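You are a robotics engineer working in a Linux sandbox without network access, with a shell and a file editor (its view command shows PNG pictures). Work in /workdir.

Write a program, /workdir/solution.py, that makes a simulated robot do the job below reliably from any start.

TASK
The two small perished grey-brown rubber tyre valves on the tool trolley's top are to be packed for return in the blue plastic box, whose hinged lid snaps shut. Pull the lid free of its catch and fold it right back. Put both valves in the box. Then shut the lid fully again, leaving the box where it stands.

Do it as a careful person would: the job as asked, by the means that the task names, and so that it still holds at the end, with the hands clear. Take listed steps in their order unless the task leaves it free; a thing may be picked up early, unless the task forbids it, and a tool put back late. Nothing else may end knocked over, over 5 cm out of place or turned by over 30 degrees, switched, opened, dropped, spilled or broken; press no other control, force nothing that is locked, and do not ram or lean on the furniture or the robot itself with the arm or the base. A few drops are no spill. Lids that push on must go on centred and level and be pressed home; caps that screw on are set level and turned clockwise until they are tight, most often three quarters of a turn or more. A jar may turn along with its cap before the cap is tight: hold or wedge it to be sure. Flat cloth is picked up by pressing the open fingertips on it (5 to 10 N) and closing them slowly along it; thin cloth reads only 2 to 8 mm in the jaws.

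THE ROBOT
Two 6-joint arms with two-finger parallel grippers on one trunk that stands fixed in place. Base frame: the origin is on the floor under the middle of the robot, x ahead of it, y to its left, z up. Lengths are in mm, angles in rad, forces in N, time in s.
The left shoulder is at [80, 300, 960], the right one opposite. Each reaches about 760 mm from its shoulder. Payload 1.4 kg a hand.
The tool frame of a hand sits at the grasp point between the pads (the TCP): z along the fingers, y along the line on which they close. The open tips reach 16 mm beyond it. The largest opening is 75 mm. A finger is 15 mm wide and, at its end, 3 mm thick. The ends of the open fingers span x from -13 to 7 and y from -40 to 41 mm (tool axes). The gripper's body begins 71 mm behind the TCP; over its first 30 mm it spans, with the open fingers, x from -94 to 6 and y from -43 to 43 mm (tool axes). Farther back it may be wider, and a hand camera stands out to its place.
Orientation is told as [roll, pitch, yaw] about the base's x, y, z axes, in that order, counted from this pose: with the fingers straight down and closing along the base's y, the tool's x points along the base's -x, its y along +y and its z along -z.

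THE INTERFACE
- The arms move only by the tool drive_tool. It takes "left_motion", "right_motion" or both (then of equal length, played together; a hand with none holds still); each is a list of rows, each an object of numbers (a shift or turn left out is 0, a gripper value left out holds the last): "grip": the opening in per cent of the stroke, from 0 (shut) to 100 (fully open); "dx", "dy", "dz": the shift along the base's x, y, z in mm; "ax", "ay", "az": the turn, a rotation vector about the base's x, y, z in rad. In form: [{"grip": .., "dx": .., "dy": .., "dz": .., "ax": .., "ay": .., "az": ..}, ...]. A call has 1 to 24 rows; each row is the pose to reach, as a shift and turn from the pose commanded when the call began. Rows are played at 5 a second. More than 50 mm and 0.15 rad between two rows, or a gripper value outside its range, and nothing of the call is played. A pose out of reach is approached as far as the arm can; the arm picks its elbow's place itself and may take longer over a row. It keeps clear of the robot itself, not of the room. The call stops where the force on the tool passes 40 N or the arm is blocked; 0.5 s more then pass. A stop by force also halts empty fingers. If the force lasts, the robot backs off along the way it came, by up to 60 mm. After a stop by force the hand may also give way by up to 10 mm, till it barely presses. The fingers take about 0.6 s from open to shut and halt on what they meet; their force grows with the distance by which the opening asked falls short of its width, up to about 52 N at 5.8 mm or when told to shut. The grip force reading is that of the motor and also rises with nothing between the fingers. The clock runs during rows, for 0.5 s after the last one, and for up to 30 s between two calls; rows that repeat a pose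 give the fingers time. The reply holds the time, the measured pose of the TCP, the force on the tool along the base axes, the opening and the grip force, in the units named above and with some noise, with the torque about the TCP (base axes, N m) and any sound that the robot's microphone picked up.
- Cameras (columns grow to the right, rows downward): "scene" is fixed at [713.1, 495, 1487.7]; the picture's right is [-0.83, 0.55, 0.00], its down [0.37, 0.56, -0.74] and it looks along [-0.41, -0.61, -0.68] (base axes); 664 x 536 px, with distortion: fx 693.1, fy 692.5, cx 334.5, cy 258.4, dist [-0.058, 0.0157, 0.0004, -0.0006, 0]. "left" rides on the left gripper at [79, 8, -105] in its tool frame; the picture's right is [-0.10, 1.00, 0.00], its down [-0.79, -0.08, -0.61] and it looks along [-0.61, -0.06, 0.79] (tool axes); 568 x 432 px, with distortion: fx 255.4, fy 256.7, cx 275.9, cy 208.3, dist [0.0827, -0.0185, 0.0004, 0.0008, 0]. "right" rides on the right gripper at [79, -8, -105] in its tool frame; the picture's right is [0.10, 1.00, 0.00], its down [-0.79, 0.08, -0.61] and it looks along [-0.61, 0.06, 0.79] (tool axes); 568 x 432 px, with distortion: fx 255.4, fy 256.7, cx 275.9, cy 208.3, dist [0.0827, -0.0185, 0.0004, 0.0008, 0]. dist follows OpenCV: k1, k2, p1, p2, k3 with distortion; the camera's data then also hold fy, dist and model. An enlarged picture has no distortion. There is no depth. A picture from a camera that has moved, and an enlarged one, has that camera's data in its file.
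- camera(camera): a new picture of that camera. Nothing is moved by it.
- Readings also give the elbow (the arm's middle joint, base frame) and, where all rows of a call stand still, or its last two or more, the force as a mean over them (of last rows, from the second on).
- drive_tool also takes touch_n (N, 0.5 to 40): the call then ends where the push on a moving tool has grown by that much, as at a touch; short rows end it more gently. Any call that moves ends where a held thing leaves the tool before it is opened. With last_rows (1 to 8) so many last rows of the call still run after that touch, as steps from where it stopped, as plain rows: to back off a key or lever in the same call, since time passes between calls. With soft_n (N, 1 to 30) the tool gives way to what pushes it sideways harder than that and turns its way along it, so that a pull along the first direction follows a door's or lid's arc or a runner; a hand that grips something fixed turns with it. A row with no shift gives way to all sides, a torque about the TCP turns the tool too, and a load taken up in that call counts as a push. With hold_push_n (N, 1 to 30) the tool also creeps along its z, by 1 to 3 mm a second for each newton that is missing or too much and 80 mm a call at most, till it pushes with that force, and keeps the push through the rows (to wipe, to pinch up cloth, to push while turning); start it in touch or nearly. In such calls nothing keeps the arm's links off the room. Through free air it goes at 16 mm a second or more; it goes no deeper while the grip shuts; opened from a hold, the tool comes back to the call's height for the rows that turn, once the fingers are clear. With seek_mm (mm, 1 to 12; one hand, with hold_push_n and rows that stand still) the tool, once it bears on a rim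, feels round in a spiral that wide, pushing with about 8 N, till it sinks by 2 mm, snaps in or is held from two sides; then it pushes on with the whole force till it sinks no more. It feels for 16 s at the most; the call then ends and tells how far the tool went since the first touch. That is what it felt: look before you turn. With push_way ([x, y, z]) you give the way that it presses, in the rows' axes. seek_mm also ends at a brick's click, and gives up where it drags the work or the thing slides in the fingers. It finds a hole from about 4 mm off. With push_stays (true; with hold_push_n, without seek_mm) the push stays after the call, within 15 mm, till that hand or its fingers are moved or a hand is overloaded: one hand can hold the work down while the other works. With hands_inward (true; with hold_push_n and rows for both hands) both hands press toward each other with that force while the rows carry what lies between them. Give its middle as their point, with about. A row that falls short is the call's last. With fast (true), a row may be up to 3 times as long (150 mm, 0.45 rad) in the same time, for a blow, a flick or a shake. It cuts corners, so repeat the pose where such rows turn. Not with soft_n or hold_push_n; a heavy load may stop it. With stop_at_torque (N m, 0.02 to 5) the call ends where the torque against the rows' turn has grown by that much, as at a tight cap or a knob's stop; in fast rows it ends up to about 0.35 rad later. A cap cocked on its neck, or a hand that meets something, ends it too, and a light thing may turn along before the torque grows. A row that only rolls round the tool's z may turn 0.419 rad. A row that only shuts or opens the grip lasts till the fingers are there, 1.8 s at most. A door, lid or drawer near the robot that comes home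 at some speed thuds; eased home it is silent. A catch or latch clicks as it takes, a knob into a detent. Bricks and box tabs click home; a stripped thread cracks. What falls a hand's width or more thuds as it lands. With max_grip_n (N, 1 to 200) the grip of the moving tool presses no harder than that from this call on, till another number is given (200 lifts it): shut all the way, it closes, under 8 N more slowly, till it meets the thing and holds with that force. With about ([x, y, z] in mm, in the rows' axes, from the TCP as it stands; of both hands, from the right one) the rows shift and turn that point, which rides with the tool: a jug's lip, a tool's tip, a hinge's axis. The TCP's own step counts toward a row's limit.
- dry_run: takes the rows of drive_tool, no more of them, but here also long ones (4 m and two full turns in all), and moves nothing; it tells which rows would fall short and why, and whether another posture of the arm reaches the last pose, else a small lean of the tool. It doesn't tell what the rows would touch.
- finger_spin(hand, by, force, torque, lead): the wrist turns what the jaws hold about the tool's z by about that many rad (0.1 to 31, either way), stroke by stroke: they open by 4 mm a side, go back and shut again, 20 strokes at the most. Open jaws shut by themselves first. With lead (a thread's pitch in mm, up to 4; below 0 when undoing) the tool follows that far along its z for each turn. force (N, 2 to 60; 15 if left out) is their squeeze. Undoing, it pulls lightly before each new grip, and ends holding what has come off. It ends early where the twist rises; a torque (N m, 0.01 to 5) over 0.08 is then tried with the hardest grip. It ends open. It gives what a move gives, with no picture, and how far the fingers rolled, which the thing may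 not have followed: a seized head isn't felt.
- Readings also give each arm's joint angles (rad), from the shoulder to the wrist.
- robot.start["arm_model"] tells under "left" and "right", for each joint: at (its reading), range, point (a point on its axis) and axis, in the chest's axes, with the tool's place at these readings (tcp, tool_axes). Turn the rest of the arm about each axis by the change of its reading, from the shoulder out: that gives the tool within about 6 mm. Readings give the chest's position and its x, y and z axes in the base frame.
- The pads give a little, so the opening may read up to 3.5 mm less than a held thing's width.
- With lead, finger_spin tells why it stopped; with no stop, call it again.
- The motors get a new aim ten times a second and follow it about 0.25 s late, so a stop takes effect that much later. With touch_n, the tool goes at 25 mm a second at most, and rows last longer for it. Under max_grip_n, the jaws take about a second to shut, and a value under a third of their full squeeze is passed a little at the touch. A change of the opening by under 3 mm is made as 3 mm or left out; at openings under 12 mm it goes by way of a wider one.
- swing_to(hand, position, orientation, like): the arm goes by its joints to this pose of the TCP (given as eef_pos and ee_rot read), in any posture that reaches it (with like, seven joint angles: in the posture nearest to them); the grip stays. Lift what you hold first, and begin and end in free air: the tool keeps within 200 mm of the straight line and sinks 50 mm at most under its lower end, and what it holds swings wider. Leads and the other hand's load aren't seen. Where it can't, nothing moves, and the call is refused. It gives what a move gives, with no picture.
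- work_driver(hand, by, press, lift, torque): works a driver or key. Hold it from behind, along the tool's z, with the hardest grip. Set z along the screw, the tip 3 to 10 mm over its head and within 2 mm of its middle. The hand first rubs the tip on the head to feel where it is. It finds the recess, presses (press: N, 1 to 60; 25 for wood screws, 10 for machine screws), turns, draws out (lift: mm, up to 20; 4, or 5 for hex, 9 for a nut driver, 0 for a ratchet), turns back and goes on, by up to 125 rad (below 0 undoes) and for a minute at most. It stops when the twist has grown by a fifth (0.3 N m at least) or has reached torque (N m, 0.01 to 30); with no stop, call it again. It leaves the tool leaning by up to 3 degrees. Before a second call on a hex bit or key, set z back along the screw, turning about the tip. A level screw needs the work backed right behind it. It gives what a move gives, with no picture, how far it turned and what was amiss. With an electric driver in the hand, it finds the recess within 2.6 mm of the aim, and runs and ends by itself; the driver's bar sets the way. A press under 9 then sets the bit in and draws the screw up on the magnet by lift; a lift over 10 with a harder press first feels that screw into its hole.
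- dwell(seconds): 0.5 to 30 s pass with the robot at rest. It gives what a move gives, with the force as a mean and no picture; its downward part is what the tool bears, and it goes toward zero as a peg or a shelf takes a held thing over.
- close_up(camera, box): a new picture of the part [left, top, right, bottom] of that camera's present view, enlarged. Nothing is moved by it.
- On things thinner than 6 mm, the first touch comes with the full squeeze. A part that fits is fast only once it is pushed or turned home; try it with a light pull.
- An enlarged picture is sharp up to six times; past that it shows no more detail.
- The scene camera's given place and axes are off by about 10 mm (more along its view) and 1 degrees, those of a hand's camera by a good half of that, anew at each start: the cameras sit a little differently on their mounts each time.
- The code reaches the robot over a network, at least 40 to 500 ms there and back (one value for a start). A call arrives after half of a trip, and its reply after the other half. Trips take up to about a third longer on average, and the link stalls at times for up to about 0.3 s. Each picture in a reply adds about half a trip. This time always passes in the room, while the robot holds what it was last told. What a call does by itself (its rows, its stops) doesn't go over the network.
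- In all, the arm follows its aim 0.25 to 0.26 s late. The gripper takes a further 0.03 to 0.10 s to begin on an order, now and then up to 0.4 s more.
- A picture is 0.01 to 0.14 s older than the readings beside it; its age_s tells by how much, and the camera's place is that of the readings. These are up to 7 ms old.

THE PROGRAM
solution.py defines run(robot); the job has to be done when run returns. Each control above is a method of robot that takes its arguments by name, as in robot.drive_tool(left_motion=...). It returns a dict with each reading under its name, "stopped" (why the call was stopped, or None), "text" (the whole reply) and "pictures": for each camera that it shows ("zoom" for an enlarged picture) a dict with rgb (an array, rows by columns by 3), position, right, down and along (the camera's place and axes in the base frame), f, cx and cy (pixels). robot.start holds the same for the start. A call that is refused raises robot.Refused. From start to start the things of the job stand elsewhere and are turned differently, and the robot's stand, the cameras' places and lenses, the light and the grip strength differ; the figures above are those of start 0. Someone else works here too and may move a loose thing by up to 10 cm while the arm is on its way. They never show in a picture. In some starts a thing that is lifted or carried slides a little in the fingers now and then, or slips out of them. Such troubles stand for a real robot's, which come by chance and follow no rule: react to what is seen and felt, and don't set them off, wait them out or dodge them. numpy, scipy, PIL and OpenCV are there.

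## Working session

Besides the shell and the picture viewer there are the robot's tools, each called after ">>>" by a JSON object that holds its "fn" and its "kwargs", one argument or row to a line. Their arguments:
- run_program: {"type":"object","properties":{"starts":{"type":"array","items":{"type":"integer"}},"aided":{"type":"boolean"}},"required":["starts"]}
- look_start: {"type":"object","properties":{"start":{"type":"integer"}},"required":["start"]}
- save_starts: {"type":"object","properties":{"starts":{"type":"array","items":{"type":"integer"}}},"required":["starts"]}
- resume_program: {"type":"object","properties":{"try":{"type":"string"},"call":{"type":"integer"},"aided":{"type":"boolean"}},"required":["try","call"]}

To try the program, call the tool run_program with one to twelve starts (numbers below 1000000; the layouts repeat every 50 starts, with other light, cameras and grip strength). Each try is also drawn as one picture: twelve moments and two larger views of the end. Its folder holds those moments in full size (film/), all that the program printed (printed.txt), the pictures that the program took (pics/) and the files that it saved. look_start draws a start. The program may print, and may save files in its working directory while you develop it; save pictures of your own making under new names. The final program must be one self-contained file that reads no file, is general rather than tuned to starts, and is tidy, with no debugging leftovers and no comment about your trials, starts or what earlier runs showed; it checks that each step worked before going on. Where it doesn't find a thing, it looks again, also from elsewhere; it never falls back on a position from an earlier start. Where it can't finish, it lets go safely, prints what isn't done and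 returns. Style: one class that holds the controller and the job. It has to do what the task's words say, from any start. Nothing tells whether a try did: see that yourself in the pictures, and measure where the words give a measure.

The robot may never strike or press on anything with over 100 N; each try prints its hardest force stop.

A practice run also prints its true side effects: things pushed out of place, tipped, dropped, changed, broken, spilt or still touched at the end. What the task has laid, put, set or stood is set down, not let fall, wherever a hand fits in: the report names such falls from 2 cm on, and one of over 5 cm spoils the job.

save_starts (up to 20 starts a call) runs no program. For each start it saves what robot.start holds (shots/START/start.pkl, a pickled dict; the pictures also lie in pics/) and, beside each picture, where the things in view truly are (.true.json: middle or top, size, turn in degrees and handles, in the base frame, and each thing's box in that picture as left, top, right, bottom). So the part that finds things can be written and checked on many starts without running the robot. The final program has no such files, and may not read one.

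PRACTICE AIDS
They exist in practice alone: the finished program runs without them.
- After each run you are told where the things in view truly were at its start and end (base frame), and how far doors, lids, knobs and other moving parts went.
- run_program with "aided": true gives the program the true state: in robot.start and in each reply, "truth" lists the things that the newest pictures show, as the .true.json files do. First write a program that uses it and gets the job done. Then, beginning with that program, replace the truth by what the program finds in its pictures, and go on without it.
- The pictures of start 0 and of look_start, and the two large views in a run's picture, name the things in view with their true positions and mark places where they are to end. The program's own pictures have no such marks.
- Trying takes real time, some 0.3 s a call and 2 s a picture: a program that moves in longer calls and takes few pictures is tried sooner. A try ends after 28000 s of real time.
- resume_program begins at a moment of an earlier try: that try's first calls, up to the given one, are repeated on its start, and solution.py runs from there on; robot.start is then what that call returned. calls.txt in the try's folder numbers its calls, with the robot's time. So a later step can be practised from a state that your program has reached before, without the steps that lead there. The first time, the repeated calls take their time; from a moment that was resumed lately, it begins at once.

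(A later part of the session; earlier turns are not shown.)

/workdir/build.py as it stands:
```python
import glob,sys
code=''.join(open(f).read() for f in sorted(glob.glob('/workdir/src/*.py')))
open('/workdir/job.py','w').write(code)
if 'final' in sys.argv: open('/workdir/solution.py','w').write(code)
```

```bash
cd /workdir && cat src/40_carry.py src/50_lid.py
```

```text
    # ------------------------------------------------------------------ sliding the box

    def least_tilt(self, hand, place):
        """How far the fingers have to point outward for their tips to reach a place."""
        foot = self.arm[hand]['points'][0]
        key = int(norm(place[:2] - foot[:2]) // 10 + 1) * 10, int(place[2] // 20 + 1) * 20
        if key not in self.tilts:
            at = (foot[0] + key[0], foot[1], key[1])
            self.tilts[key] = next((tilt for tilt in range(-24, 90, 3) if all(
                self.reaches(hand, pointing(at, 0, tilt, roll)) for roll in (0, 90))), 120)
        return self.tilts[key]

    def within_reach(self, hand, T, point=TIP):
        """The pose, tipped outward about a point of the fingers as far as the arm needs it."""
        place = apply(T, point)
        outward = turn('z', heading(place - self.arm[hand]['points'][0]))
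        direction = outward[:3, :3].T @ T[:3, 2]
        lack = self.least_tilt(hand, place) + 4 - np.degrees(np.arctan2(direction[0], -direction[2]))
        return shift(*place) @ outward @ turn('y', -max(lack, 0)) @ inv(outward) @ shift(*-place) @ T

    def prong(self, hand, spot, hold, away=0.0, up=0.0):
        """Pose of a hand whose shut fingers touch a wall of the box, and the wall's normal. A hold
        names the left hand's wall by its heading, and how far off their middles the walls are touched."""
        side, along = hold
        sign, frame = 1 if hand == LEFT else -1, flat(spot) @ turn('z', side)
        depth, length = (107, 32) if side % 180 else (73, 62)
        place, normal = apply(frame, (sign * (depth + away), along * length, 48 + up)), sign * frame[:3, 0]
        T = self.within_reach(hand, pointing(place, heading(normal) + 180, 20, sign * 90))
        slope = np.radians(20) + np.arcsin(T[:3, 2] @ normal)
        return shift(*normal * 20 * np.tan(max(slope, 0))) @ T, normal

    def can_squeeze(self, spot, hold):
        for hand in self.arm:
            (T, normal), hover = self.prong(hand, spot, hold), self.prong(hand, spot, hold, 22, 45)[0]
            if T[:3, 2] @ normal > 0.25 or self.clearance(T, box=False) < 10:
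                return False
            if not (self.reaches(hand, T, 0.04) and self.reaches(hand, hover, 0.02)):
                return False
        return True

    @staticmethod
    def way(start, end):
        steps = int(np.ceil(max(norm(end[:2] - start[:2]) / 14, abs(end[2] - start[2]) / 6)))
        return list(np.linspace(start, end, steps + 1)[1:])

    def stroke(self, route):
        """The hold by which the box can be slid farthest along a route, and that part of the route."""
        options = []
        for hold in itertools.product((0, 90, 180, 270), (0, 1)):
            usable = list(itertools.takewhile(lambda spot: self.can_squeeze(spot, hold), route))
            askew = abs(wrap(route[len(usable) // 2][2] + hold[0] - 85))
            options.append((len(usable) * (1 - 0.4 * hold[1]), -askew, hold, usable))
        return max(options, key=lambda option: option[:2])[2:]

    def slide(self, hold, route):
        """Takes the box between the fingertips of both hands and slides it along a route."""
        def stage(hand, spot, force=0.0, away=0.0, up=0.0):
            T, normal = self.prong(hand, spot, hold, away, up)
            return T, -force * normal

        if not self.approach(route[0], {hand: stage(hand, route[0], 0, 22, 60)[0] for hand in self.arm}, {LEFT: 0, RIGHT: 0}):
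            return
        beyond = route[-1] + np.clip(route[-1] - route[max(len(route) - 4, 0)], -TRAIL, TRAIL)
        rows = {hand: [stage(hand, route[0], 0, *at) for at in ((22, 30), (22, 0), (14, 0), (7, 0))]
                + [stage(hand, route[0], force) for force in (0, 1.5, 3, SQUEEZE)]
                + [stage(hand, spot, SQUEEZE) for spot in route + [beyond] * 3]
                + [stage(hand, (route[-1] + beyond) / 2, force) for force in (3, 1.5, 0)]
                + [stage(hand, route[-1], 0, *at) for at in ((10, 0), (22, 0), (22, 30), (22, 60))] for hand in self.arm}
        self.press(rows)
        self.suppose(route[-1], (12, 12, 8))
        if not self.glance(LEFT, RIGHT):
            self.locate()

    def bring(self, goal, pivot, arrived):
        """Slides the box toward a spot until arrived says so, turning it where pivot has room for that."""
        for _ in range(9):
            spot = self.state[BOX].copy()
            left_to_turn = wrap(goal[2] - spot[2])
            if arrived(spot):
                return True
            corners = [spot, np.r_[goal[:2], spot[2] + left_to_turn]]
            if abs(left_to_turn) > 15:
                corners[1:1] = np.r_[pivot, spot[2]], np.r_[pivot, spot[2] + left_to_turn]
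            route = [spot] + [step for a, b in zip(corners, corners[1:]) for step in self.way(a, b)]
            hold, usable = self.stroke(route)
            if len(usable) < 2:
                break
            self.slide(hold, usable)
        return arrived(self.state[BOX])

    # ------------------------------------------------------------------ the lid

    def peg(self, spot, x=-70.0, z=-4.0):
        """Pose of the left hand that stands on the mat behind the box as a stop for it."""
        T = self.within_reach(LEFT, pointing(apply(flat(spot), (x, 0, z)), spot[2], 18, 180, PEG_TIP), PEG_TIP)
        return shift(z=abs(T[2, 1]) * (PEG_GAP / 2 + 3)) @ T

    def pry(self, spot, x, z, tilt, gap=0.0):
        """Pose of the right hand that points at the box's front with one finger over the other,
        by the tip of the lower one."""
        return pointing(apply(flat(spot), (x, 0, z)), spot[2] + 180, tilt, -90, TIP - (0, gap / 2, 0))

    def under_lid(self, spot, angle, gap=0.0):
        """Pose of the right hand on whose lower finger the lid rests at an angle."""
        depth = 43 + 26 * np.tan(np.radians(np.clip(angle, 8, 52) - 8))
        return pointing(apply(flat(spot) @ swing_of(angle), (42, 0, depth)), spot[2] + np.interp(angle, (25, 75), (180, 160)),
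                        np.interp(angle, (5, 15), (79, 84)), -90, TIP - (0, gap / 2, 0))

    def behind_lid(self, spot, angle):
        """Pose of the left hand whose shut fingers touch the lid's outside at an angle."""
        place = apply(flat(spot) @ swing_of(angle), (30, 0, 75))
        return self.within_reach(LEFT, pointing(place, spot[2], 38, 90))

    def can_work(self, spot, spare=0):
        """Whether both hands can get at a box that stands at this spot, if asked with room to spare."""
        tips, margin = apply(flat(spot), [(-77, -25, 0), (-77, 25, 0), (-90, 0, 0)]), 0.04 + 0.08 * spare
        poses = [(LEFT, self.peg(spot)), (LEFT, self.behind_lid(spot, 115)), (RIGHT, self.under_lid(spot, 76, FORK_GAP)),
                 (RIGHT, self.pry(spot, 110 + 15 * spare, 38, 70)), (RIGHT, self.pry(spot, 40, PRY_HEIGHT, 88))]
        return (abs(wrap(spot[2] + 112)) < 19 and norm(spot[:2] - self.arm[RIGHT]['points'][0][:2]) < 668 - 20 * spare
                and self.on_map(self.off_low, tips).min() > 12 + 10 * spare and abs(poses[0][1][2, 1]) < 0.4 - margin
                and all(self.clearance(T, fingers=False, box=False) > -4 and self.reaches(hand, T, margin) for hand, T in poses))

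    def work_spot(self):
        """The nearest spot at which the box has room to be turned and the hands can open it."""
        now, places = self.state[BOX], GRID[::2, ::2].reshape(-1, 2)
        room = self.on_map(self.off_low, places)
        costs = norm(places - now[:2], axis=1) + 8 * np.maximum(128 - room, 0)
        for index in np.argsort(np.where(room > 80, costs, np.inf))[:min(400, (room > 80).sum())]:
            for facing in (-108, -116, -124):
                if self.can_work(np.r_[places[index], facing], spare=1):
                    return np.r_[places[index], facing]
        raise Failed('there is no room to open the box')

    def present_box(self):
        """Turns the box's tab toward the right hand, unless it is within reach as it stands."""
        if not self.can_work(self.state[BOX]):
            goal = self.work_spot()
            self.pivot = goal[:2]
            if not self.bring(goal, self.pivot, lambda spot: near(spot, goal, 10) or self.can_work(spot)):
                raise Failed('the box could not be turned within reach of the hands')

    def stand_peg(self):
        """Puts the left fingertips on the mat behind the box and the right ones before its front."""
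        for _ in range(3):
            self.present_box()
            spot = self.state[BOX].copy()
            if self.approach(spot, {LEFT: self.peg(spot, -96, 56), RIGHT: self.pry(spot, 120, 65, 60)}, {LEFT: PEG_GAP, RIGHT: 0}):
                break
        else:
            raise Failed('the hands could not be placed at the box')
        spot = self.state[BOX].copy()
        if not self.move(LEFT, self.peg(spot, -75.5, 10), stride=20, within=2):
            raise Failed('the left hand was stopped behind the box')
        self.press({LEFT: [(self.peg(spot, -68.5, -6), -force * UP) for force in np.linspace(0, PEG_LOAD, 6)]})
        self.jostled(3)
        return self.tool(LEFT)

    def lift_peg(self, peg):
        spot = self.state[BOX].copy()
        x = apply(inv(flat(spot)) @ self.tool(LEFT), PEG_TIP)[0]
        way = (4, 10), (12, 36), (22, 66), (32, 100), (42, 135), (52, 170), (62, 205), (70, 235)
        self.press({LEFT: [(peg, -force * UP) for force in (12, 0)]
                    + [(self.peg(spot, x - back, up), np.zeros(3)) for back, up in way]})

    def seam(self, view):
        """The width of the dark gap between box and lid in a view of the box's front."""
        heights, places = np.arange(28, 66, 0.25), np.arange(-72, -40, 4)
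        points = apply(self.box(), block((69.4,), places, heights)).reshape(len(places), -1, 3)
        lines = self.sample(dict(view, hidden=np.zeros_like(view['hidden'])), points, view['rgb'][..., 2])
        lines = lines[np.isfinite(lines).all(1)]
        if len(lines) < 2:
            raise Failed("the lid's seam could not be seen")
        walls = np.minimum(np.median(lines[:, :40], axis=1), np.median(lines[:, -32:], axis=1))
        return 0.25 * np.median((lines < 0.65 * walls[:, None]).sum(1))

    def face_seam(self):
        """Looks at the box's front from close by and tells whether the lid is off its catch."""
        self.move(RIGHT, self.pry(self.state[BOX], 95, 45, 72), stride=20)
        view = self.picture(RIGHT)
        self.lid = AJAR if self.seam(view) > 4.5 else 0.0
        self.explain(view, self.lid)
        return self.lid == AJAR

    def tips(self, spot, gap=0.0):
        """Where the right fingertips are in the box frame: their middle or, given their gap, the lower one."""
        return apply(inv(flat(spot)) @ self.tool(RIGHT), TIP - (0, gap / 2, 0))

    def lean(self, spot, peg, steps, gap=0.0):
        """Pushes the box against the peg with the right fingertips, in steps of
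        (retreat, height, tilt, force). The push aims at the hinge, where the peg bears."""
        front, (x, _, height) = flat(spot)[:3, 0], self.tips(spot)
        rows = {LEFT: [], RIGHT: []}
        for back, z, tilt, force in steps:
            slope = (min(height - gap / 3, z) - 41) / 143
            rows[RIGHT].append((self.pry(spot, x + back, z, tilt), -force * (front + slope * UP)))
            rows[LEFT].append((peg, (2 + 0.45 * force) * front - PEG_LOAD * UP))
        return self.press(rows, {RIGHT: gap}, rest=2) and self.tips(spot)[0] > 15

    def spring_catch(self, peg, push):
        """The box is too light to stay down when its tab is pulled. So it is pressed against the peg,
        a little tipped, for the lower finger to hold its wall while the upper one lifts the tab."""
        spot = self.state[BOX].copy()
        self.move(RIGHT, self.pry(spot, 90, 37, 70), self.pry(spot, 78, 37, 70), stride=8, gap=0, within=1.5)
        way = (73, 37), (69, 37), (65, 38), (62, 40), (59, 43), (56, 46)
        done = self.press({RIGHT: [(self.pry(spot, x, z, 71), np.zeros(3)) for x, z in way]})
        for step in (0, 44, 74, 3), (-2, 52, 78, 6), (-3, 66, 84, 7):
            done = done and self.lean(spot, peg, [step])
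        z, lack = PRY_HEIGHT + 10, 0.0
        for wanted in (6, 7, 18, push - 2, push):
            aim, force = z, min(wanted + lack, push + 5)
            done = done and self.lean(spot, peg, [(0, aim, 90, force)])
            z += 0.5 * (PRY_HEIGHT - self.tips(spot)[2])
            lack = np.clip(lack + 0.7 * (wanted - norm(self.now['right_wrist_force'])), 0, 6)
        done = done and self.lean(spot, peg, [(0, aim - 6, 90, force)], PRY_GAP)
        down = (1, 70, 87, 22), (2, 63, 84, 14), (4, 56, 81, 8), (6, 50, 78, 5), (8, 45, 75, 3), (10, 41, 72, 2), (12, 39, 70, 0)
        done = done and self.lean(spot, peg, down, PRY_GAP)
        x, _, z = self.tips(spot)
        self.move(RIGHT, self.pry(spot, max(x, 60) + 16, max(z - 3, 39), 70), stride=8)
        self.state[BOX][:2] += flat(spot)[:2, 0] * np.clip(x - 64, -25, 0)
        self.jostled(6)

    def slip_under(self):
        """Slides the lower right finger into the gap under the lid; tells whether it got in."""
        spot = self.state[BOX].copy()
        for height in (49, 46, 52, 43, 55):
            self.move(RIGHT, self.pry(spot, 86, height, 80, FORK_GAP), stride=10, gap=FORK_GAP)
            self.move(RIGHT, self.pry(spot, 77, height, 80, FORK_GAP), stride=4, within=1.2)
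            way = (73, 0), (69, 0), (65, 0), (61, -1), (56, -1), (51, 0), (46, 2), (42, 5)
            self.press({RIGHT: [(self.pry(spot, x, height + up, 80, FORK_GAP), np.zeros(3)) for x, up in way]})
            if self.tips(spot, FORK_GAP)[0] < 52:
                return True
        self.move(RIGHT, self.pry(spot, 100, 55, 76, FORK_GAP), stride=10)
        return False

    def raise_lid(self):
        """Frees the lid of its catch and folds it back."""
        peg = self.stand_peg()
        for push in (30, 33):
            if not self.face_seam():
                self.spring_catch(peg, push)
        if (self.lid == AJAR or self.face_seam()) and self.slip_under():
            self.lift_peg(peg)
            spot = self.state[BOX].copy()
            self.move(RIGHT, *[self.under_lid(spot, angle, FORK_GAP) for angle in np.arange(10, 90, 4.3)])
            self.move(RIGHT, self.under_lid(spot, 60, FORK_GAP), self.pry(spot, 60, 160, 80, FORK_GAP))
        else:
            self.lift_peg(peg)
        self.jostled(12)

    def tip_lid_back(self):
        """Pushes a lid that stands about upright over to its stop."""
        spot = self.state[BOX].copy()
        poses = [self.within_reach(LEFT, pointing(apply(flat(spot), (x, 0, z)), spot[2] + 180, 0, -90))
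                 for x, z in ((40, 230), (40, 145), (-85, 160), (-20, 230))]
        self.travel({LEFT: poses[0]}, {LEFT: 0})
        self.move(LEFT, *poses[1:], stride=14)
        self.jostled(8)

    def open_lid(self):
        for _ in range(3):
            if self.lid < 50:
                self.raise_lid()
                self.locate(LID_RESTS)
            if 50 < self.lid < WIDE_OPEN:
                self.tip_lid_back()
                self.locate(LID_RESTS)
            if self.lid == WIDE_OPEN:
                return
        raise Failed('the lid could not be opened')

    def lower_lid(self):
        """Tips the lid forward with the left hand and lets it down on the right hand's fingers."""
        spot = self.state[BOX].copy()
        self.travel({LEFT: shift(z=70) @ self.behind_lid(spot, 118), RIGHT: self.pry(spot, 80, 150, 80)}, {LEFT: 0, RIGHT: 0})
        self.move(RIGHT, self.under_lid(spot, 52))
        self.move(LEFT, *[self.behind_lid(spot, angle) for angle in (118, 111, 104, 97, 90, 84, 78, 73, 68, 64, 60, 57)],
                  shift(z=30) @ self.behind_lid(spot, 75), shift(z=90) @ self.behind_lid(spot, 75), stride=20)
        self.move(RIGHT, *[self.under_lid(spot, angle) for angle in (44, 36, 28, 20, 14, 9, 6)], self.pry(spot, 60, 53, 78),
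                  self.pry(spot, 80, 52, 78), self.pry(spot, 110, 60, 72), stride=12)
        self.jostled(8)

    def thumb(self, height):
        """Pose of the left hand whose shut fingers point down at the lid, near its front."""
        place = apply(self.box(), (46, 0, height))
        return self.within_reach(LEFT, pointing(place, heading(place - self.arm[LEFT]['points'][0]), 0))

    def press_lid(self):
        """Presses the lid down ever harder until its catch is heard; tells whether it was."""
        self.travel({LEFT: self.thumb(125)}, {LEFT: 0})
        self.move(LEFT, self.thumb(82), stride=12)
        for force in (8, 16, 24, 30, 35):
            pressed = self.press({LEFT: [(self.thumb(72), -share * force * UP) for share in (0.8, 1)]})
            clicked = 'click' in self.now['text']
            if clicked or not pressed:
                break
        self.press({LEFT: [(self.thumb(height), -lighter * UP) for height, lighter in ((72, 4), (85, 0), (105, 0), (135, 0))]})
        self.jostled(4)
        return clicked

    def close_lid(self):
        """Lowers the lid and presses it home, until its seam is seen to be tight."""
        for _ in range(5):
            if self.lid > 50:
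                self.lower_lid()
            elif self.lid:
                self.press_lid()
                self.travel({LEFT: self.thumb(220), RIGHT: self.pry(self.state[BOX], 125, 70, 60)}, {RIGHT: 0})
                if self.glance(LEFT, RIGHT) and not self.face_seam():
                    return
            else:
                return
            self.locate(LID_RESTS)
            self.lid = self.lid or AJAR
        raise Failed('its catch did not take')
```

```bash
cd /workdir && cat src/60_valves.py src/70_job.py; cat tmp/lg.sh; cat tmp/g2.py
```

```text
    # ------------------------------------------------------------------ the valves

    def valves_in(self, view):
        """The spots of the valves in a view: the middle of a pale cone and the heading of the green cap on it."""
        colour = np.log(cv2.GaussianBlur(view['rgb'].astype(np.float32), (0, 0), 0.7) + 12)
        rows, columns = view['hidden'].shape
        colour -= np.median(colour[-rows // 8:, 2 * columns // 5:3 * columns // 5], axis=(0, 1))
        green = colour[..., 1] - colour[..., ::2].max(2)
        labels, count = ndimage.label(ndimage.binary_opening((green > 0.07) & ~view['hidden'], np.ones((2, 2))))
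        found = []
        for label in range(1, count + 1):
            cap = self.on_plane(view, np.argwhere(labels == label)[:, ::-1], VALVE_RADIUS)
            if not (4 < np.ptp(cap, axis=0).max() < 26 and self.on_map(self.top, cap.mean(0)[None]) > 0.5):
                continue
            frames = [shift(*cap.mean(0)) @ turn('z', facing) @ shift(along, across)
                      for facing in range(0, 360, 4) for along in (-26, -23.5, -21) for across in (-1.5, 0, 1.5)]
            cone, around = (self.sample(view, np.array([apply(T, points) for T in frames]), colour[..., 0])
                            for points in (CONE, AROUND_CONE))
            seen = (np.isnan(cone).mean(1) < 0.2) & (np.isnan(around).mean(1) < 0.6)
            if not seen.any():
                continue
            best = np.flatnonzero(seen)[np.argmax(np.nanmean(cone[seen], axis=1) - np.nanmean(around[seen], axis=1))]
            contrast = np.nanpercentile(cone[best], 30) - np.nanpercentile(around[best], 60)
            warmth = np.nanmedian(self.sample(view, apply(frames[best], CONE), colour[..., 0] - colour[..., 2]))
            found.append((contrast, warmth, np.r_[frames[best][:2, 3], heading(frames[best][:2, 0])]))
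        view['found'] = found
        valves = []
        for contrast, warmth, spot in sorted(found, key=lambda entry: -entry[0]):
            if contrast > 0.15 and -0.1 < warmth < 0.45 and all(norm(spot[:2] - other[:2]) > 10 for other in valves):
                valves.append(spot)
        return valves

    def in_box(self, valve):
        return beside_box(apply(inv(self.box()), (*valve[:2], MAT))) < 0

    def loose_valves(self, view):
        return [valve for valve in self.valves_in(view) if not self.in_box(valve)]

    def packed_valves(self, expected):
        """The valves that lie in the box; it is looked into from several sides till as many are seen as expected."""
        packed = [valve for valve in self.valves_in(self.locate()) if self.in_box(valve)]
        for roll, tilt in ((-60, 0), (60, 0), (-100, 16), (100, 16)):
            if len(packed) >= expected:
                break
            self.park(RIGHT)
            view = self.look(LEFT, apply(self.box(), (0, 0, FLOOR)), 330, roll, tilt)
            self.explain(view, self.lid)
            packed = max(packed, [valve for valve in self.valves_in(view) if self.in_box(valve)], key=len)
        return packed

    def search_valves(self):
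        """Looks over the trolley until valves are seen outside the box, first where the survey saw any.
        That view also brings the map up to date around them."""
        seen = [valve[:2] for view in self.views[::-1] for valve in self.loose_valves(view)]
        middle = GRID[self.top].mean(0)
        places = seen[:1] + [middle + step for step in ((-50, -160), (60, -160), (-90, -20), (70, 0), (-120, -270), (80, -280))]
        self.park(LEFT)
        for roll, place in itertools.product((-50, 40), places):
            view = self.look(RIGHT, (*place, MAT), 340, roll)
            valves = self.loose_valves(view)
            if valves:
                own = np.min([norm(GRID - valve[:2], axis=2) for valve in valves], axis=0) < 38
                self.off_low = ndimage.distance_transform_edt((self.off_low > 0) | own) * CELL
                shown, odd, _ = self.against_mat(view, np.insert(GRID[self.off_low > 20], 2, MAT, axis=1))
                self.chart_bulky(np.where(shown, odd, self.off_tall <= 0))
                return valves
        return []

    def poised(self, place, posture):
        """Pose of the right hand that pinches at a place. Its posture is the outward and the sideways
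        tilt of the fingers, and their roll."""
        outward, sideways, roll = posture
        return (shift(*place) @ turn('z', heading(place - self.arm[RIGHT]['points'][0])) @ turn('y', -outward)
                @ turn('x', sideways) @ pointing((0, 0, 0), 0, 0, roll, PINCH))

    def postures(self, place, step):
        least = max(self.least_tilt(RIGHT, place) - 3, -8)
        return map(np.array, itertools.product(least + np.array([0, 6, 14]), range(-36, 37, step), range(-108, 109, step)))

    def grasp_for(self, valves, tried):
        """The valve, and the posture, that give the most level and the roomiest grasp."""
        options, fingers = [], hand_points(PICK_GAP)[0]
        tips = fingers[fingers[:, 2] > -5]
        for valve in valves:
            place, axis = np.r_[valve[:2], MAT + VALVE_RADIUS], flat(valve)[:3, 0]
            others = [apply(flat(other) @ shift(z=VALVE_RADIUS), VALVE) for other in valves if other is not valve]
            for posture in self.postures(place, 6):
                T = self.poised(place, posture)
                askew, slope = abs(T[:3, 1] @ axis), abs(T[2, 1])
                if askew > 0.35:
                    continue
                room = min(self.clearance(shift(*-back * T[:3, 2]) @ T, PICK_GAP, sink=40) for back in (0, 50))
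                elbowed = min([norm(apply(T, tips)[:, None] - other, axis=2).min() for other in others] + [8])
                stale = sum(norm(posture - old) < 25 and near(valve, spot, 12) for spot, old in tried)
                options.append((max(28 - room, 0) + max(12 - room, 0) * 3 + 8 - elbowed + 35 * slope + 25 * askew
                                + 10 * (1 + T[2, 2]) + 15 * stale, valve, posture, T))
        for _, valve, posture, T in sorted(options, key=lambda option: option[0]):
            if self.reaches(RIGHT, T, 0.04) and self.reaches(RIGHT, shift(z=50) @ T, 0.0):
                return valve, posture
        raise Failed('a valve lies out of reach')

    def berth_for(self, posture, packed):
        """The place in the box, and the posture, at which the held valve is let go the lowest."""
        options, lowest = [], np.vstack([self.held, *hand_parts(RELEASE_GAP)[:2]])
        for x, y in itertools.product((-25, 0, 25), (-55, -20, 20, 55)):
            place = apply(self.box(), (x, y, FLOOR))
            crowded = sum(max(55 - norm(place[:2] - valve[:2]), 0) for valve in packed)
            for new in self.postures(place, 18):
                height = place[2] - apply(self.poised(place, new), lowest)[:, 2].min()
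                cost = height + crowded + 0.02 * abs(new - posture).sum()
                options += [(cost + more - 0.6 * room, room, place + (height + more) * UP, new)
                            for more in (0, 5, 10, 16, 24) for room in (7, 15)]
        for _, room, place, new in sorted(options, key=lambda option: option[0]):
            T = self.poised(place, new)
            if self.clearance(T, RELEASE_GAP, sink=40) > room and self.reaches(RIGHT, T, 0.04):
                return place, new
        raise Failed('the inside of the box is out of reach')

    def holding(self):
        if self.gap(RIGHT) < 3:
            self.held = None
        return self.held is not None

    def pick_valve(self, valves, tried):
        """Takes one of the valves between the right fingers; returns the place and posture of the grasp."""
        for _ in range(3):
            planned, posture = self.grasp_for(valves, tried)
            T = self.poised(np.r_[planned[:2], MAT + VALVE_RADIUS], posture)
            self.travel({RIGHT: T @ shift(z=-65)}, {RIGHT: PICK_GAP})
            valves = self.loose_valves(self.picture(RIGHT))
            valve = next((valve for valve in valves if near(valve, planned, 26)), None)
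            if valve is not None or not valves:
                break
        tried.append((planned, posture))
        if valve is None:
            return None
        place = np.r_[valve[:2], MAT + VALVE_RADIUS]
        T = self.poised(place, posture)
        if self.move(RIGHT, T @ shift(z=-40), T @ shift(z=-20), stride=12, within=1.5) and self.press(
                {RIGHT: [(T @ shift(z=-back), -force * UP) for back, force in ((13, 0), (6, 0), (0, 0), (0, 2.5))]}):
            self.press({RIGHT: [(T, -4 * UP)]}, {RIGHT: 0}, rest=6, max_grip_n=25)
            self.held = apply(inv(T) @ flat(valve) @ shift(z=VALVE_RADIUS), VALVE)
        self.press({RIGHT: [(shift(z=up) @ T @ shift(z=-up), np.zeros(3)) for up in (0, 5, 10, 15)]})
        if self.holding():
            return place, posture
        self.move(RIGHT, shift(z=30) @ T @ shift(z=-60))
        return None

    def carry(self, start, end):
        """Carries the valve from over one place and posture to over another, as low as the things allow."""
        steps = int(max(norm(end[0] - start[0]) / 22, abs(end[1] - start[1]).max() / 4)) + 2
        routes = []
        for height in (BRIM + 9, 110, TALL + 30):
            route = []
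            for share in np.linspace(0, 1, steps):
                place = start[0] + share * (end[0] - start[0])
                posture = start[1] + np.clip(1.4 * share - 0.3, 0, 1) * (end[1] - start[1])
                posture[0] = max(posture[0], self.least_tilt(RIGHT, np.r_[place[:2], MAT + height + 10]) + 2)
                T = self.poised(place, posture)
                route.append(shift(z=MAT + height - apply(T, self.held)[:, 2].min()) @ T)
            routes.append((min(*[self.clearance(T, 16) for T in route], 5), -height, route))
        return self.move(RIGHT, *max(routes, key=lambda option: option[:2])[2], stride=24)

    def release(self, T):
        """Lowers the held valve to a pose, lets go of it and draws the fingers back."""
        self.move(RIGHT, shift(z=12) @ T, stride=14)
        if self.holding():
            self.move(RIGHT, T, stride=5, rest=1)
        self.held = None
        self.press({RIGHT: [(T, np.zeros(3))]}, {RIGHT: RELEASE_GAP}, rest=2, max_grip_n=200)
        self.move(RIGHT, T @ shift(z=-25), shift(z=85) @ T @ shift(z=-40), stride=14)

    def lay_valve(self, grasp, packed):
        """Sets the held valve down in the box, which the left camera watches meanwhile."""
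        for _ in range(3):
            spot, berth = self.state[BOX].copy(), self.berth_for(grasp[1], packed)
            arrived = self.carry(grasp, berth)
            if not self.holding():
                self.move(RIGHT, shift(z=70) @ self.tool(RIGHT))
                return
            view = self.picture(LEFT)
            if self.explain(view, self.lid) < GOOD_FIT:
                self.recognise(view, self.lid, [spot[2]])
            if arrived and near(self.state[BOX], spot, 16):
                self.release(self.poised(*berth))
                return
            grasp = apply(self.tool(RIGHT), PINCH), berth[1]
        raise Failed('a valve could not be brought over the box')

    def pack_valves(self):
        packed, tried = [], []
        for _ in range(9):
            valves = self.search_valves()
            grasp = self.pick_valve(valves, tried) if valves else None
            if grasp:
                self.lay_valve(grasp, packed)
            if grasp or not valves:
                packed = self.packed_valves(len(packed) + 1)
            if len(packed) >= 2:
                return
            if not valves:
                break
        raise Failed(f'{len(packed)} of 2 are seen in the box')

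    # ------------------------------------------------------------------ the job

    def put_back(self):
        """Slides the box back to where it stood, if the work has moved it."""
        for tolerance in (14, 18, 25, 32) if self.touched else ():
            home = self.home()
            if near(self.state[BOX], home, tolerance):
                return
            if tolerance == 32:
                raise Failed(f'it is {norm(self.state[BOX][:2] - home[:2]):.0f} mm and '
                             f'{abs(wrap(self.state[BOX][2] - home[2])):.0f} degrees off')
            self.bring(home, home[:2] if self.pivot is None else self.pivot, lambda spot: near(spot, home, 12))

    def let_go(self):
        """Sets down what is held and takes the hands off the things."""
        if self.holding():
            T = self.tool(RIGHT)
            self.release(shift(z=MAT + FLOOR - apply(T, self.held)[:, 2].min()) @ T)
        for hand in (RIGHT, LEFT):
            T = self.tool(hand)
            if T[2, 3] < MAT + TALL:
                self.move(hand, T @ shift(z=-30), shift(z=100) @ T @ shift(z=-30))

    def attempt(self, what, *steps):
        try:
            for step in steps:
                step()
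            return True
        except (Failed, self.robot.Refused) as reason:
            print(f'Not done: {what} ({reason}).')
            self.aim = {hand: self.reading(hand) for hand in self.arm}
            self.let_go()
            return False

    def work(self):
        if self.attempt('the whole job', self.wake, self.survey):
            if self.attempt('opening the lid and packing the valves', self.open_lid):
                self.attempt('packing both valves', self.pack_valves)
            self.attempt('shutting the lid', self.close_lid)
            self.attempt('leaving the box where it stood', self.put_back)
        self.park(LEFT, RIGHT)


def run(robot):
    ValvePacker(robot).work()
#!/bin/bash
sed -E 's/R tip//; s/gap 0.0//; s/\.0,/,/g; s/ +/ /g; s/\[ /[/g; s/\. / /g; s/\.\]/]/g; s/\| L tip/|L/; s/est err/err/; s/ -> \|/ |/; s/-> True/ok/; s/ True / /' /workdir/runs/$1/log.txt | cut -c1-${W:-175}
from off import *
ims=[]
for a in sys.argv[1:]:
    d,n=a.split(':'); f=glob.glob('../runs/%s/p%03d_*.pkl'%(d,int(n)))[0]; P,now,kw=load(f); im=P['rgb'][...,::-1]
    if os.environ.get('CROP'): im=cv2.resize(im[110:250,220:360],None,fx=3,fy=3,interpolation=cv2.INTER_CUBIC)
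    else: im=cv2.resize(im,None,fx=.75,fy=.75,interpolation=cv2.INTER_AREA)
    ims.append(label(im,a[-8:]))
sheet(ims,4)
```

```bash
cd /workdir && python build.py && cat solution.py
```

```text
import sys; sys.path.insert(0,'/workdir')
from dev import *
run=logged(full)
```

>>> {"fn": "run_program", "kwargs": {
  "starts": [59,61,52,55],
  "aided": true
}}

```text
start 59: the program ran to its end; ended at 409 s after 215 calls; force stops 0; side effects: none; picture: runs/054_start59/film.png
truly, at the start (base frame, mm): lunch box lid middle [583.0, 201.0, 837.0], turned to -0.0 degrees (shut 0.0, open 105.0); perished snap-in valve middle [523.0, -100.0, 779.0], turned -133.0 degrees; perished snap-in valve middle [523.0, -149.0, 779.0], turned -172.0 degrees; leak finder bottle middle [520.0, -245.0, 865.0], turned -110.0 degrees; lunch box middle [585.0, 200.0, 791.0], turned -122.0 degrees; sockets drawer middle [488.0, 45.0, 676.0], slid to 0.0 (shut 0.0, open 349.0); paste brush middle [643.0, -73.0, 778.0], turned -98.0 degrees; spanners drawer middle [488.0, 45.0, 601.0], slid to 0.0 (shut 0.0, open 349.0); long tyre lever middle [740.0, 45.0, 777.0], turned -88.0 degrees
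truly, at the end (base frame, mm): lunch box lid middle [579.0, 199.0, 837.0], turned to -0.0 degrees (shut 0.0, open 105.0); leak finder bottle middle [520.0, -245.0, 865.0], turned -110.0 degrees; lunch box middle [582.0, 198.0, 791.0], turned -120.0 degrees
truly, parts that move: lunch box lid turns from 0 (shut) to 105 (open) degrees: -0 at the start, -0 to 105 on the way, -0 at the end; sockets drawer slides from 0 (shut) to 349 (open) mm: 0 at the start, 0 to 0 on the way, 0 at the end; spanners drawer slides from 0 (shut) to 349 (open) mm: 0 at the start, 0 to 0 on the way, 0 at the end; found parts drawer slides from 0 (shut) to 120 (open) mm: 0 at the start, 0 to 0 on the way, 0 at the end; green air seal drawer slides from 0 (shut) to 120 (open) mm: -0 at the start, -0 to -0 on the way, -0 at the end; valves drawer slides from 0 (shut) to 349 (open) mm: 0 at the start, 0 to 0 on the way, 0 at the end; air tools drawer slides from 0 (shut) to 349 (open) mm: 0 at the start, 0 to 0 on the way, 0 at the end
FAILED packing both valves 185
end 215 BOX [582. 198. 150.] tilt [0] LID [-0.0]

start 61: the program ran to its end; ended at 364 s after 203 calls; force stops 3, the hardest at 66 N; side effects: leak fluid tipped; leak fluid was pushed out of place; lunch box was pushed out of place; fit trolley is still touched; picture: runs/054_start61/film.png
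truly, at the start (base frame, mm): lunch box lid middle [610.0, 169.0, 837.0], turned to -0.0 degrees (shut 0.0, open 105.0); perished snap-in valve middle [573.0, -100.0, 779.0], turned -133.0 degrees; perished snap-in valve middle [573.0, -149.0, 779.0], turned -172.0 degrees; leak finder bottle middle [570.0, -245.0, 865.0], turned -110.0 degrees; lunch box middle [610.0, 172.0, 791.0], turned -8.0 degrees; sockets drawer middle [538.0, 45.0, 676.0], slid to 0.0 (shut 0.0, open 349.0); paste brush middle [693.0, -73.0, 778.0], turned -98.0 degrees; spanners drawer middle [538.0, 45.0, 601.0], slid to 0.0 (shut 0.0, open 349.0)
truly, at the end (base frame, mm): lunch box lid middle [547.0, -63.0, 837.0], turned to -0.0 degrees (shut 0.0, open 105.0); lunch box middle [547.0, -61.0, 791.0], turned 8.0 degrees; leak finder bottle middle [628.0, -219.0, 805.0], turned -96.0 degrees; sockets drawer middle [538.0, 45.0, 676.0], slid to -0.0 (shut 0.0, open 349.0); paste brush middle [693.0, -65.0, 778.0], turned -97.0 degrees; spanners drawer middle [538.0, 45.0, 601.0], slid to -0.0 (shut 0.0, open 349.0); valves drawer middle [531.0, 45.0, 510.0], slid to -0.0 (shut 0.0, open 349.0); fire hose nozzle middle [720.0, -465.0, 975.0], turned -90.0 degrees
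truly, parts that move: lunch box lid turns from 0 (shut) to 105 (open) degrees: -0 at the start, -0 to 105 on the way, -0 at the end; sockets drawer slides from 0 (shut) to 349 (open) mm: 0 at the start, 0 to 0 on the way, -0 at the end; spanners drawer slides from 0 (shut) to 349 (open) mm: 0 at the start, 0 to 0 on the way, -0 at the end; valves drawer slides from 0 (shut) to 349 (open) mm: 0 at the start, 0 to 0 on the way, -0 at the end; found parts drawer slides from 0 (shut) to 120 (open) mm: 0 at the start, 0 to 0 on the way, 0 at the end; air tools drawer slides from 0 (shut) to 349 (open) mm: 0 at the start, 0 to 0 on the way, 0 at the end
FAILED leaving the box where it stood 202
end 203 BOX [547. -61. -82.] tilt [0] LID [-0.0]

start 52: the program ran to its end; ended at 476 s after 278 calls; force stops 2, the hardest at 57 N; side effects: leak fluid was pushed out of place; picture: runs/054_start52/film.png
truly, at the start (base frame, mm): lunch box lid middle [492.0, 168.0, 837.0], turned to -0.0 degrees (shut 0.0, open 105.0); perished snap-in valve middle [473.0, -150.0, 779.0], turned -133.0 degrees; perished snap-in valve middle [473.0, -199.0, 779.0], turned -172.0 degrees; leak finder bottle middle [470.0, -295.0, 865.0], turned -110.0 degrees; lunch box middle [491.0, 165.0, 791.0], turned 161.0 degrees; paste brush middle [593.0, -123.0, 778.0], turned -98.0 degrees; sockets drawer middle [438.0, -5.0, 676.0], slid to 0.0 (shut 0.0, open 349.0); spanners drawer middle [438.0, -5.0, 601.0], slid to 0.0 (shut 0.0, open 349.0); long tyre lever middle [690.0, -5.0, 777.0], turned -88.0 degrees
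truly, at the end (base frame, mm): lunch box lid middle [490.0, 167.0, 837.0], turned to -0.0 degrees (shut 0.0, open 105.0); leak finder bottle middle [504.0, -284.0, 865.0], turned -178.0 degrees; lunch box middle [490.0, 164.0, 791.0], turned 161.0 degrees; paste brush middle [594.0, -123.0, 778.0], turned -99.0 degrees
truly, parts that move: lunch box lid turns from 0 (shut) to 105 (open) degrees: -0 at the start, -0 to 105 on the way, -0 at the end; sockets drawer slides from 0 (shut) to 349 (open) mm: 0 at the start, 0 to 0 on the way, 0 at the end; spanners drawer slides from 0 (shut) to 349 (open) mm: 0 at the start, 0 to 0 on the way, 0 at the end; found parts drawer slides from 0 (shut) to 120 (open) mm: 0 at the start, 0 to 0 on the way, 0 at the end; valves drawer slides from 0 (shut) to 349 (open) mm: 0 at the start, 0 to 0 on the way, 0 at the end; green air seal drawer slides from 0 (shut) to 120 (open) mm: -0 at the start, -0 to -0 on the way, -0 at the end; old nuts drawer slides from 0 (shut) to 120 (open) mm: 0 at the start, 0 to 0 on the way, 0 at the end; black wheel nut drawer slides from 0 (shut) to 120 (open) mm: 0 at the start, 0 to 0 on the way, 0 at the end
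FAILED packing both valves 225
FAILED shutting the lid 242
end 278 BOX [490. 164.  71.] tilt [0] LID [-0.0]

start 55: the program ran to its end; ended at 321 s after 166 calls; force stops 0; side effects: lunch box was pushed out of place; picture: runs/054_start55/film.png
truly, at the start (base frame, mm): lunch box lid middle [540.0, 117.0, 837.0], turned to -0.0 degrees (shut 0.0, open 105.0); perished snap-in valve middle [573.0, -100.0, 779.0], turned -133.0 degrees; perished snap-in valve middle [573.0, -149.0, 779.0], turned -172.0 degrees; leak finder bottle middle [570.0, -245.0, 865.0], turned -110.0 degrees; lunch box middle [543.0, 117.0, 791.0], turned -87.0 degrees; sockets drawer middle [538.0, 45.0, 676.0], slid to 0.0 (shut 0.0, open 349.0); paste brush middle [693.0, -73.0, 778.0], turned -98.0 degrees; spanners drawer middle [538.0, 45.0, 601.0], slid to 0.0 (shut 0.0, open 349.0)
truly, at the end (base frame, mm): lunch box lid middle [606.0, 165.0, 861.0], turned to 105.0 degrees (shut 0.0, open 105.0); perished snap-in valve middle [600.0, 66.0, 789.0], turned 6.0 degrees; lunch box top [621.0, 29.0, 792.0], turned 6.0 degrees; perished snap-in valve middle [669.0, 87.0, 782.0], turned 75.0 degrees; leak finder bottle middle [569.0, -246.0, 865.0], turned -108.0 degrees
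truly, parts that move: lunch box lid turns from 0 (shut) to 105 (open) degrees: -0 at the start, -0 to 105 on the way, 105 at the end; sockets drawer slides from 0 (shut) to 349 (open) mm: 0 at the start, 0 to 0 on the way, 0 at the end; spanners drawer slides from 0 (shut) to 349 (open) mm: 0 at the start, 0 to 0 on the way, 0 at the end; valves drawer slides from 0 (shut) to 349 (open) mm: 0 at the start, 0 to 0 on the way, 0 at the end; air tools drawer slides from 0 (shut) to 349 (open) mm: 0 at the start, 0 to 0 on the way, 0 at the end
FAILED shutting the lid 150
FAILED leaving the box where it stood 165
end 166 BOX None tilt [] LID [105.0]
```

```bash
cd /workdir/tmp && ./lg.sh 054_start59 | grep -v " lean "
```

```text
[32 t53] locate[] | err [0.1 0.7 0.3] sd [7 7 0.8] | BOX [585 200 148] tilt [0] LID [-0.0]
[32 t53] survey[] | err [0.1 0.7 0.3] sd [7 7 0.8] | BOX [585 200 148] tilt [0] LID [-0.0]
== the whole job 32
[32 t53] work_spot[] -> [530 140 -108] | err [0.1 0.7 0.3] sd [7 7 0.8] | BOX [585 200 148] tilt [0] LID [-0.0]
[39 t74] slide[(270, 0), '.'] | err [-1.1 -3.6 0.7] sd [6.7 6.7 0.6] | BOX [539 143 -127] tilt [0] LID [-0.0]
[46 t88] slide[(180, 0), '.'] | err [-1.4 -3.1 -0.2] sd [5.9 5.9 0.5] | BOX [532 141 -118] tilt [0] LID [-0.0]
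[53 t99] stand_peg[] | err [-1.1 -2.9 -0 ] sd [6.6 6.6 1.1] | BOX [532 141 -118] tilt [0] LID [-0.0]
[55 t100] face_seam[] -> False | err [-0.2 -1.5 -0.4] sd [6.5 6.2 0.8] | BOX [532 141 -118] tilt [0] LID [-0.0]
[69 t122] spring_catch['.', 30] | err [-0.9 0.1 -0.4] sd [8.9 8.6 2.1] | BOX [540 153 -118] tilt [0] LID [2.6]
[71 t122] face_seam[] ok | err [-2.8 -3 -0.4] sd [6.5 6.2 0.9] | BOX [540 153 -118] tilt [0] LID [2.6]
[80 t137] slip_under[] ok | err [-8.8 -7 0.6] sd [6.5 6.2 0.9] | BOX [546 157 -119] tilt [0] LID [3.4]
[83 t147] raise_lid[] | err [-6.8 -4 0.6] sd [13.7 13.5 4.1] | BOX [544 154 -119] tilt [0] LID [105.0]
[86 t154] locate[(105, 0, 2.6, 60, 66, 72, 78, 85.0)] | err [-2.9 -3.5 0.3] sd [8.8 8.7 0.5] | BOX [544 154 -119] tilt [0] LID [105.0]
== opening the lid and packing the valves 86
[89] search_valves [[522, -162, 108], [525, -110, 140]] V [[523, -100, 779, -133, 0], [523, -149, 779, -172, 0]]
[98] pick_valve [[526, -110, 779], [12, -24, -60]] gap 14.1 V [[517, -104, 801, -134, 1], [523, -149, 779, -172, 0]]
[98] berth_for [[0, -20, 17], [45, 18, 0]] gap 14.1 V [[517, -104, 801, -134, 1], [523, -149, 779, -172, 0]]
[100] carry gap 14.1 V [[524, 156, 894, -35, 26], [523, -149, 779, -172, 0]]
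[105] release gap 27.2 V [[524, 161, 783, -40, 0], [523, -149, 779, -172, 0]]
[108 t201] locate[] | err [-2.8 -3.6 0.3] sd [8.8 8.7 0.5] | BOX [544 154 -119] tilt [0] LID [105.0]
[108] packed_valves [[530, 163, -136]] gap 27.2 V [[524, 161, 783, -40, 0], [523, -149, 779, -172, 0]]
[111] search_valves [[521, -159, 108]] V [[524, 161, 783, -40, 0], [523, -149, 779, -172, 0]]
[121] pick_valve [[522, -162, 779], [3, -36, 96]] gap 13.8 V [[524, 161, 783, -40, 0], [519, -150, 799, -163, 1]]
[121] berth_for [[0, 55, 19], [48, 0, 18]] gap 13.8 V [[524, 161, 783, -40, 0], [519, -150, 799, -163, 1]]
[123] carry gap 13.8 V [[524, 161, 783, -40, 0], [593, 124, 842, 139, 84]]
[128] release gap 26.9 V [[524, 161, 783, -40, 0], [592, 123, 795, 137, 96]]
[131 t249] locate[] | err [-2.6 -3.6 0.4] sd [8.8 8.7 0.5] | BOX [544 154 -119] tilt [0] LID [105.0]
[144] packed_valves [[530, 163, -136]] gap 26.9 V [[524, 161, 783, -40, 0], [592, 123, 795, 137, 96]]
[169] search_valves [] V [[524, 161, 783, -40, 0], [592, 123, 795, 137, 96]]
[172 t311] locate[] | err [-2.6 -3.7 0.4] sd [8.8 8.7 0.4] | BOX [544 154 -119] tilt [0] LID [105.0]
[185] packed_valves [[529, 163, -132]] V [[524, 161, 783, -40, 0], [592, 123, 795, 137, 96]]
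Not done: packing both valves (1 of 2 are seen in the box).
== packing both valves False 185
[189 t354] lower_lid[] | err [-2.6 -3.8 0.4] sd [11.9 11.8 2.7] | BOX [544 154 -119] tilt [0] LID [2.6]
[192 t361] locate[(105, 0, 2.6, 60, 66, 72, 78, 85.0)] | err [-3 -4.4 0.6] sd [9.4 9.3 0.5] | BOX [544 154 -119] tilt [0] LID [2.6]
 !! call 195 ['heard: click']
[196 t368] press_lid[] ok | err [-3 -4.4 0.6] sd [10.2 10.1 1.4] | BOX [544 154 -119] tilt [0] LID [-0.0]
[201 t375] face_seam[] -> False | err [-3.6 -5 0.4] sd [9.4 9.3 0.5] | BOX [544 154 -119] tilt [0] LID [-0.0]
== shutting the lid 201
[204 t382] home[] -> [580.7 195.5 148.1] | err [-3.7 -4.9 0.6] sd [9.4 9.3 0.5] | BOX [544 154 -119] tilt [0] LID [-0.0]
[211 t399] slide[(270, 0), '.'] | err [-1.8 -3.3 0.5] sd [7.7 7.7 0.5] | BOX [582 198 150] tilt [0] LID [-0.0]
[214 t406] home[] -> [584 198.5 148 ] | err [-1.8 -3.2 0.6] sd [7.7 7.7 0.4] | BOX [582 198 150] tilt [0] LID [-0.0]
== leaving the box where it stood 214
end 215 BOX [582 198 150] tilt [0] LID [-0.0]
```

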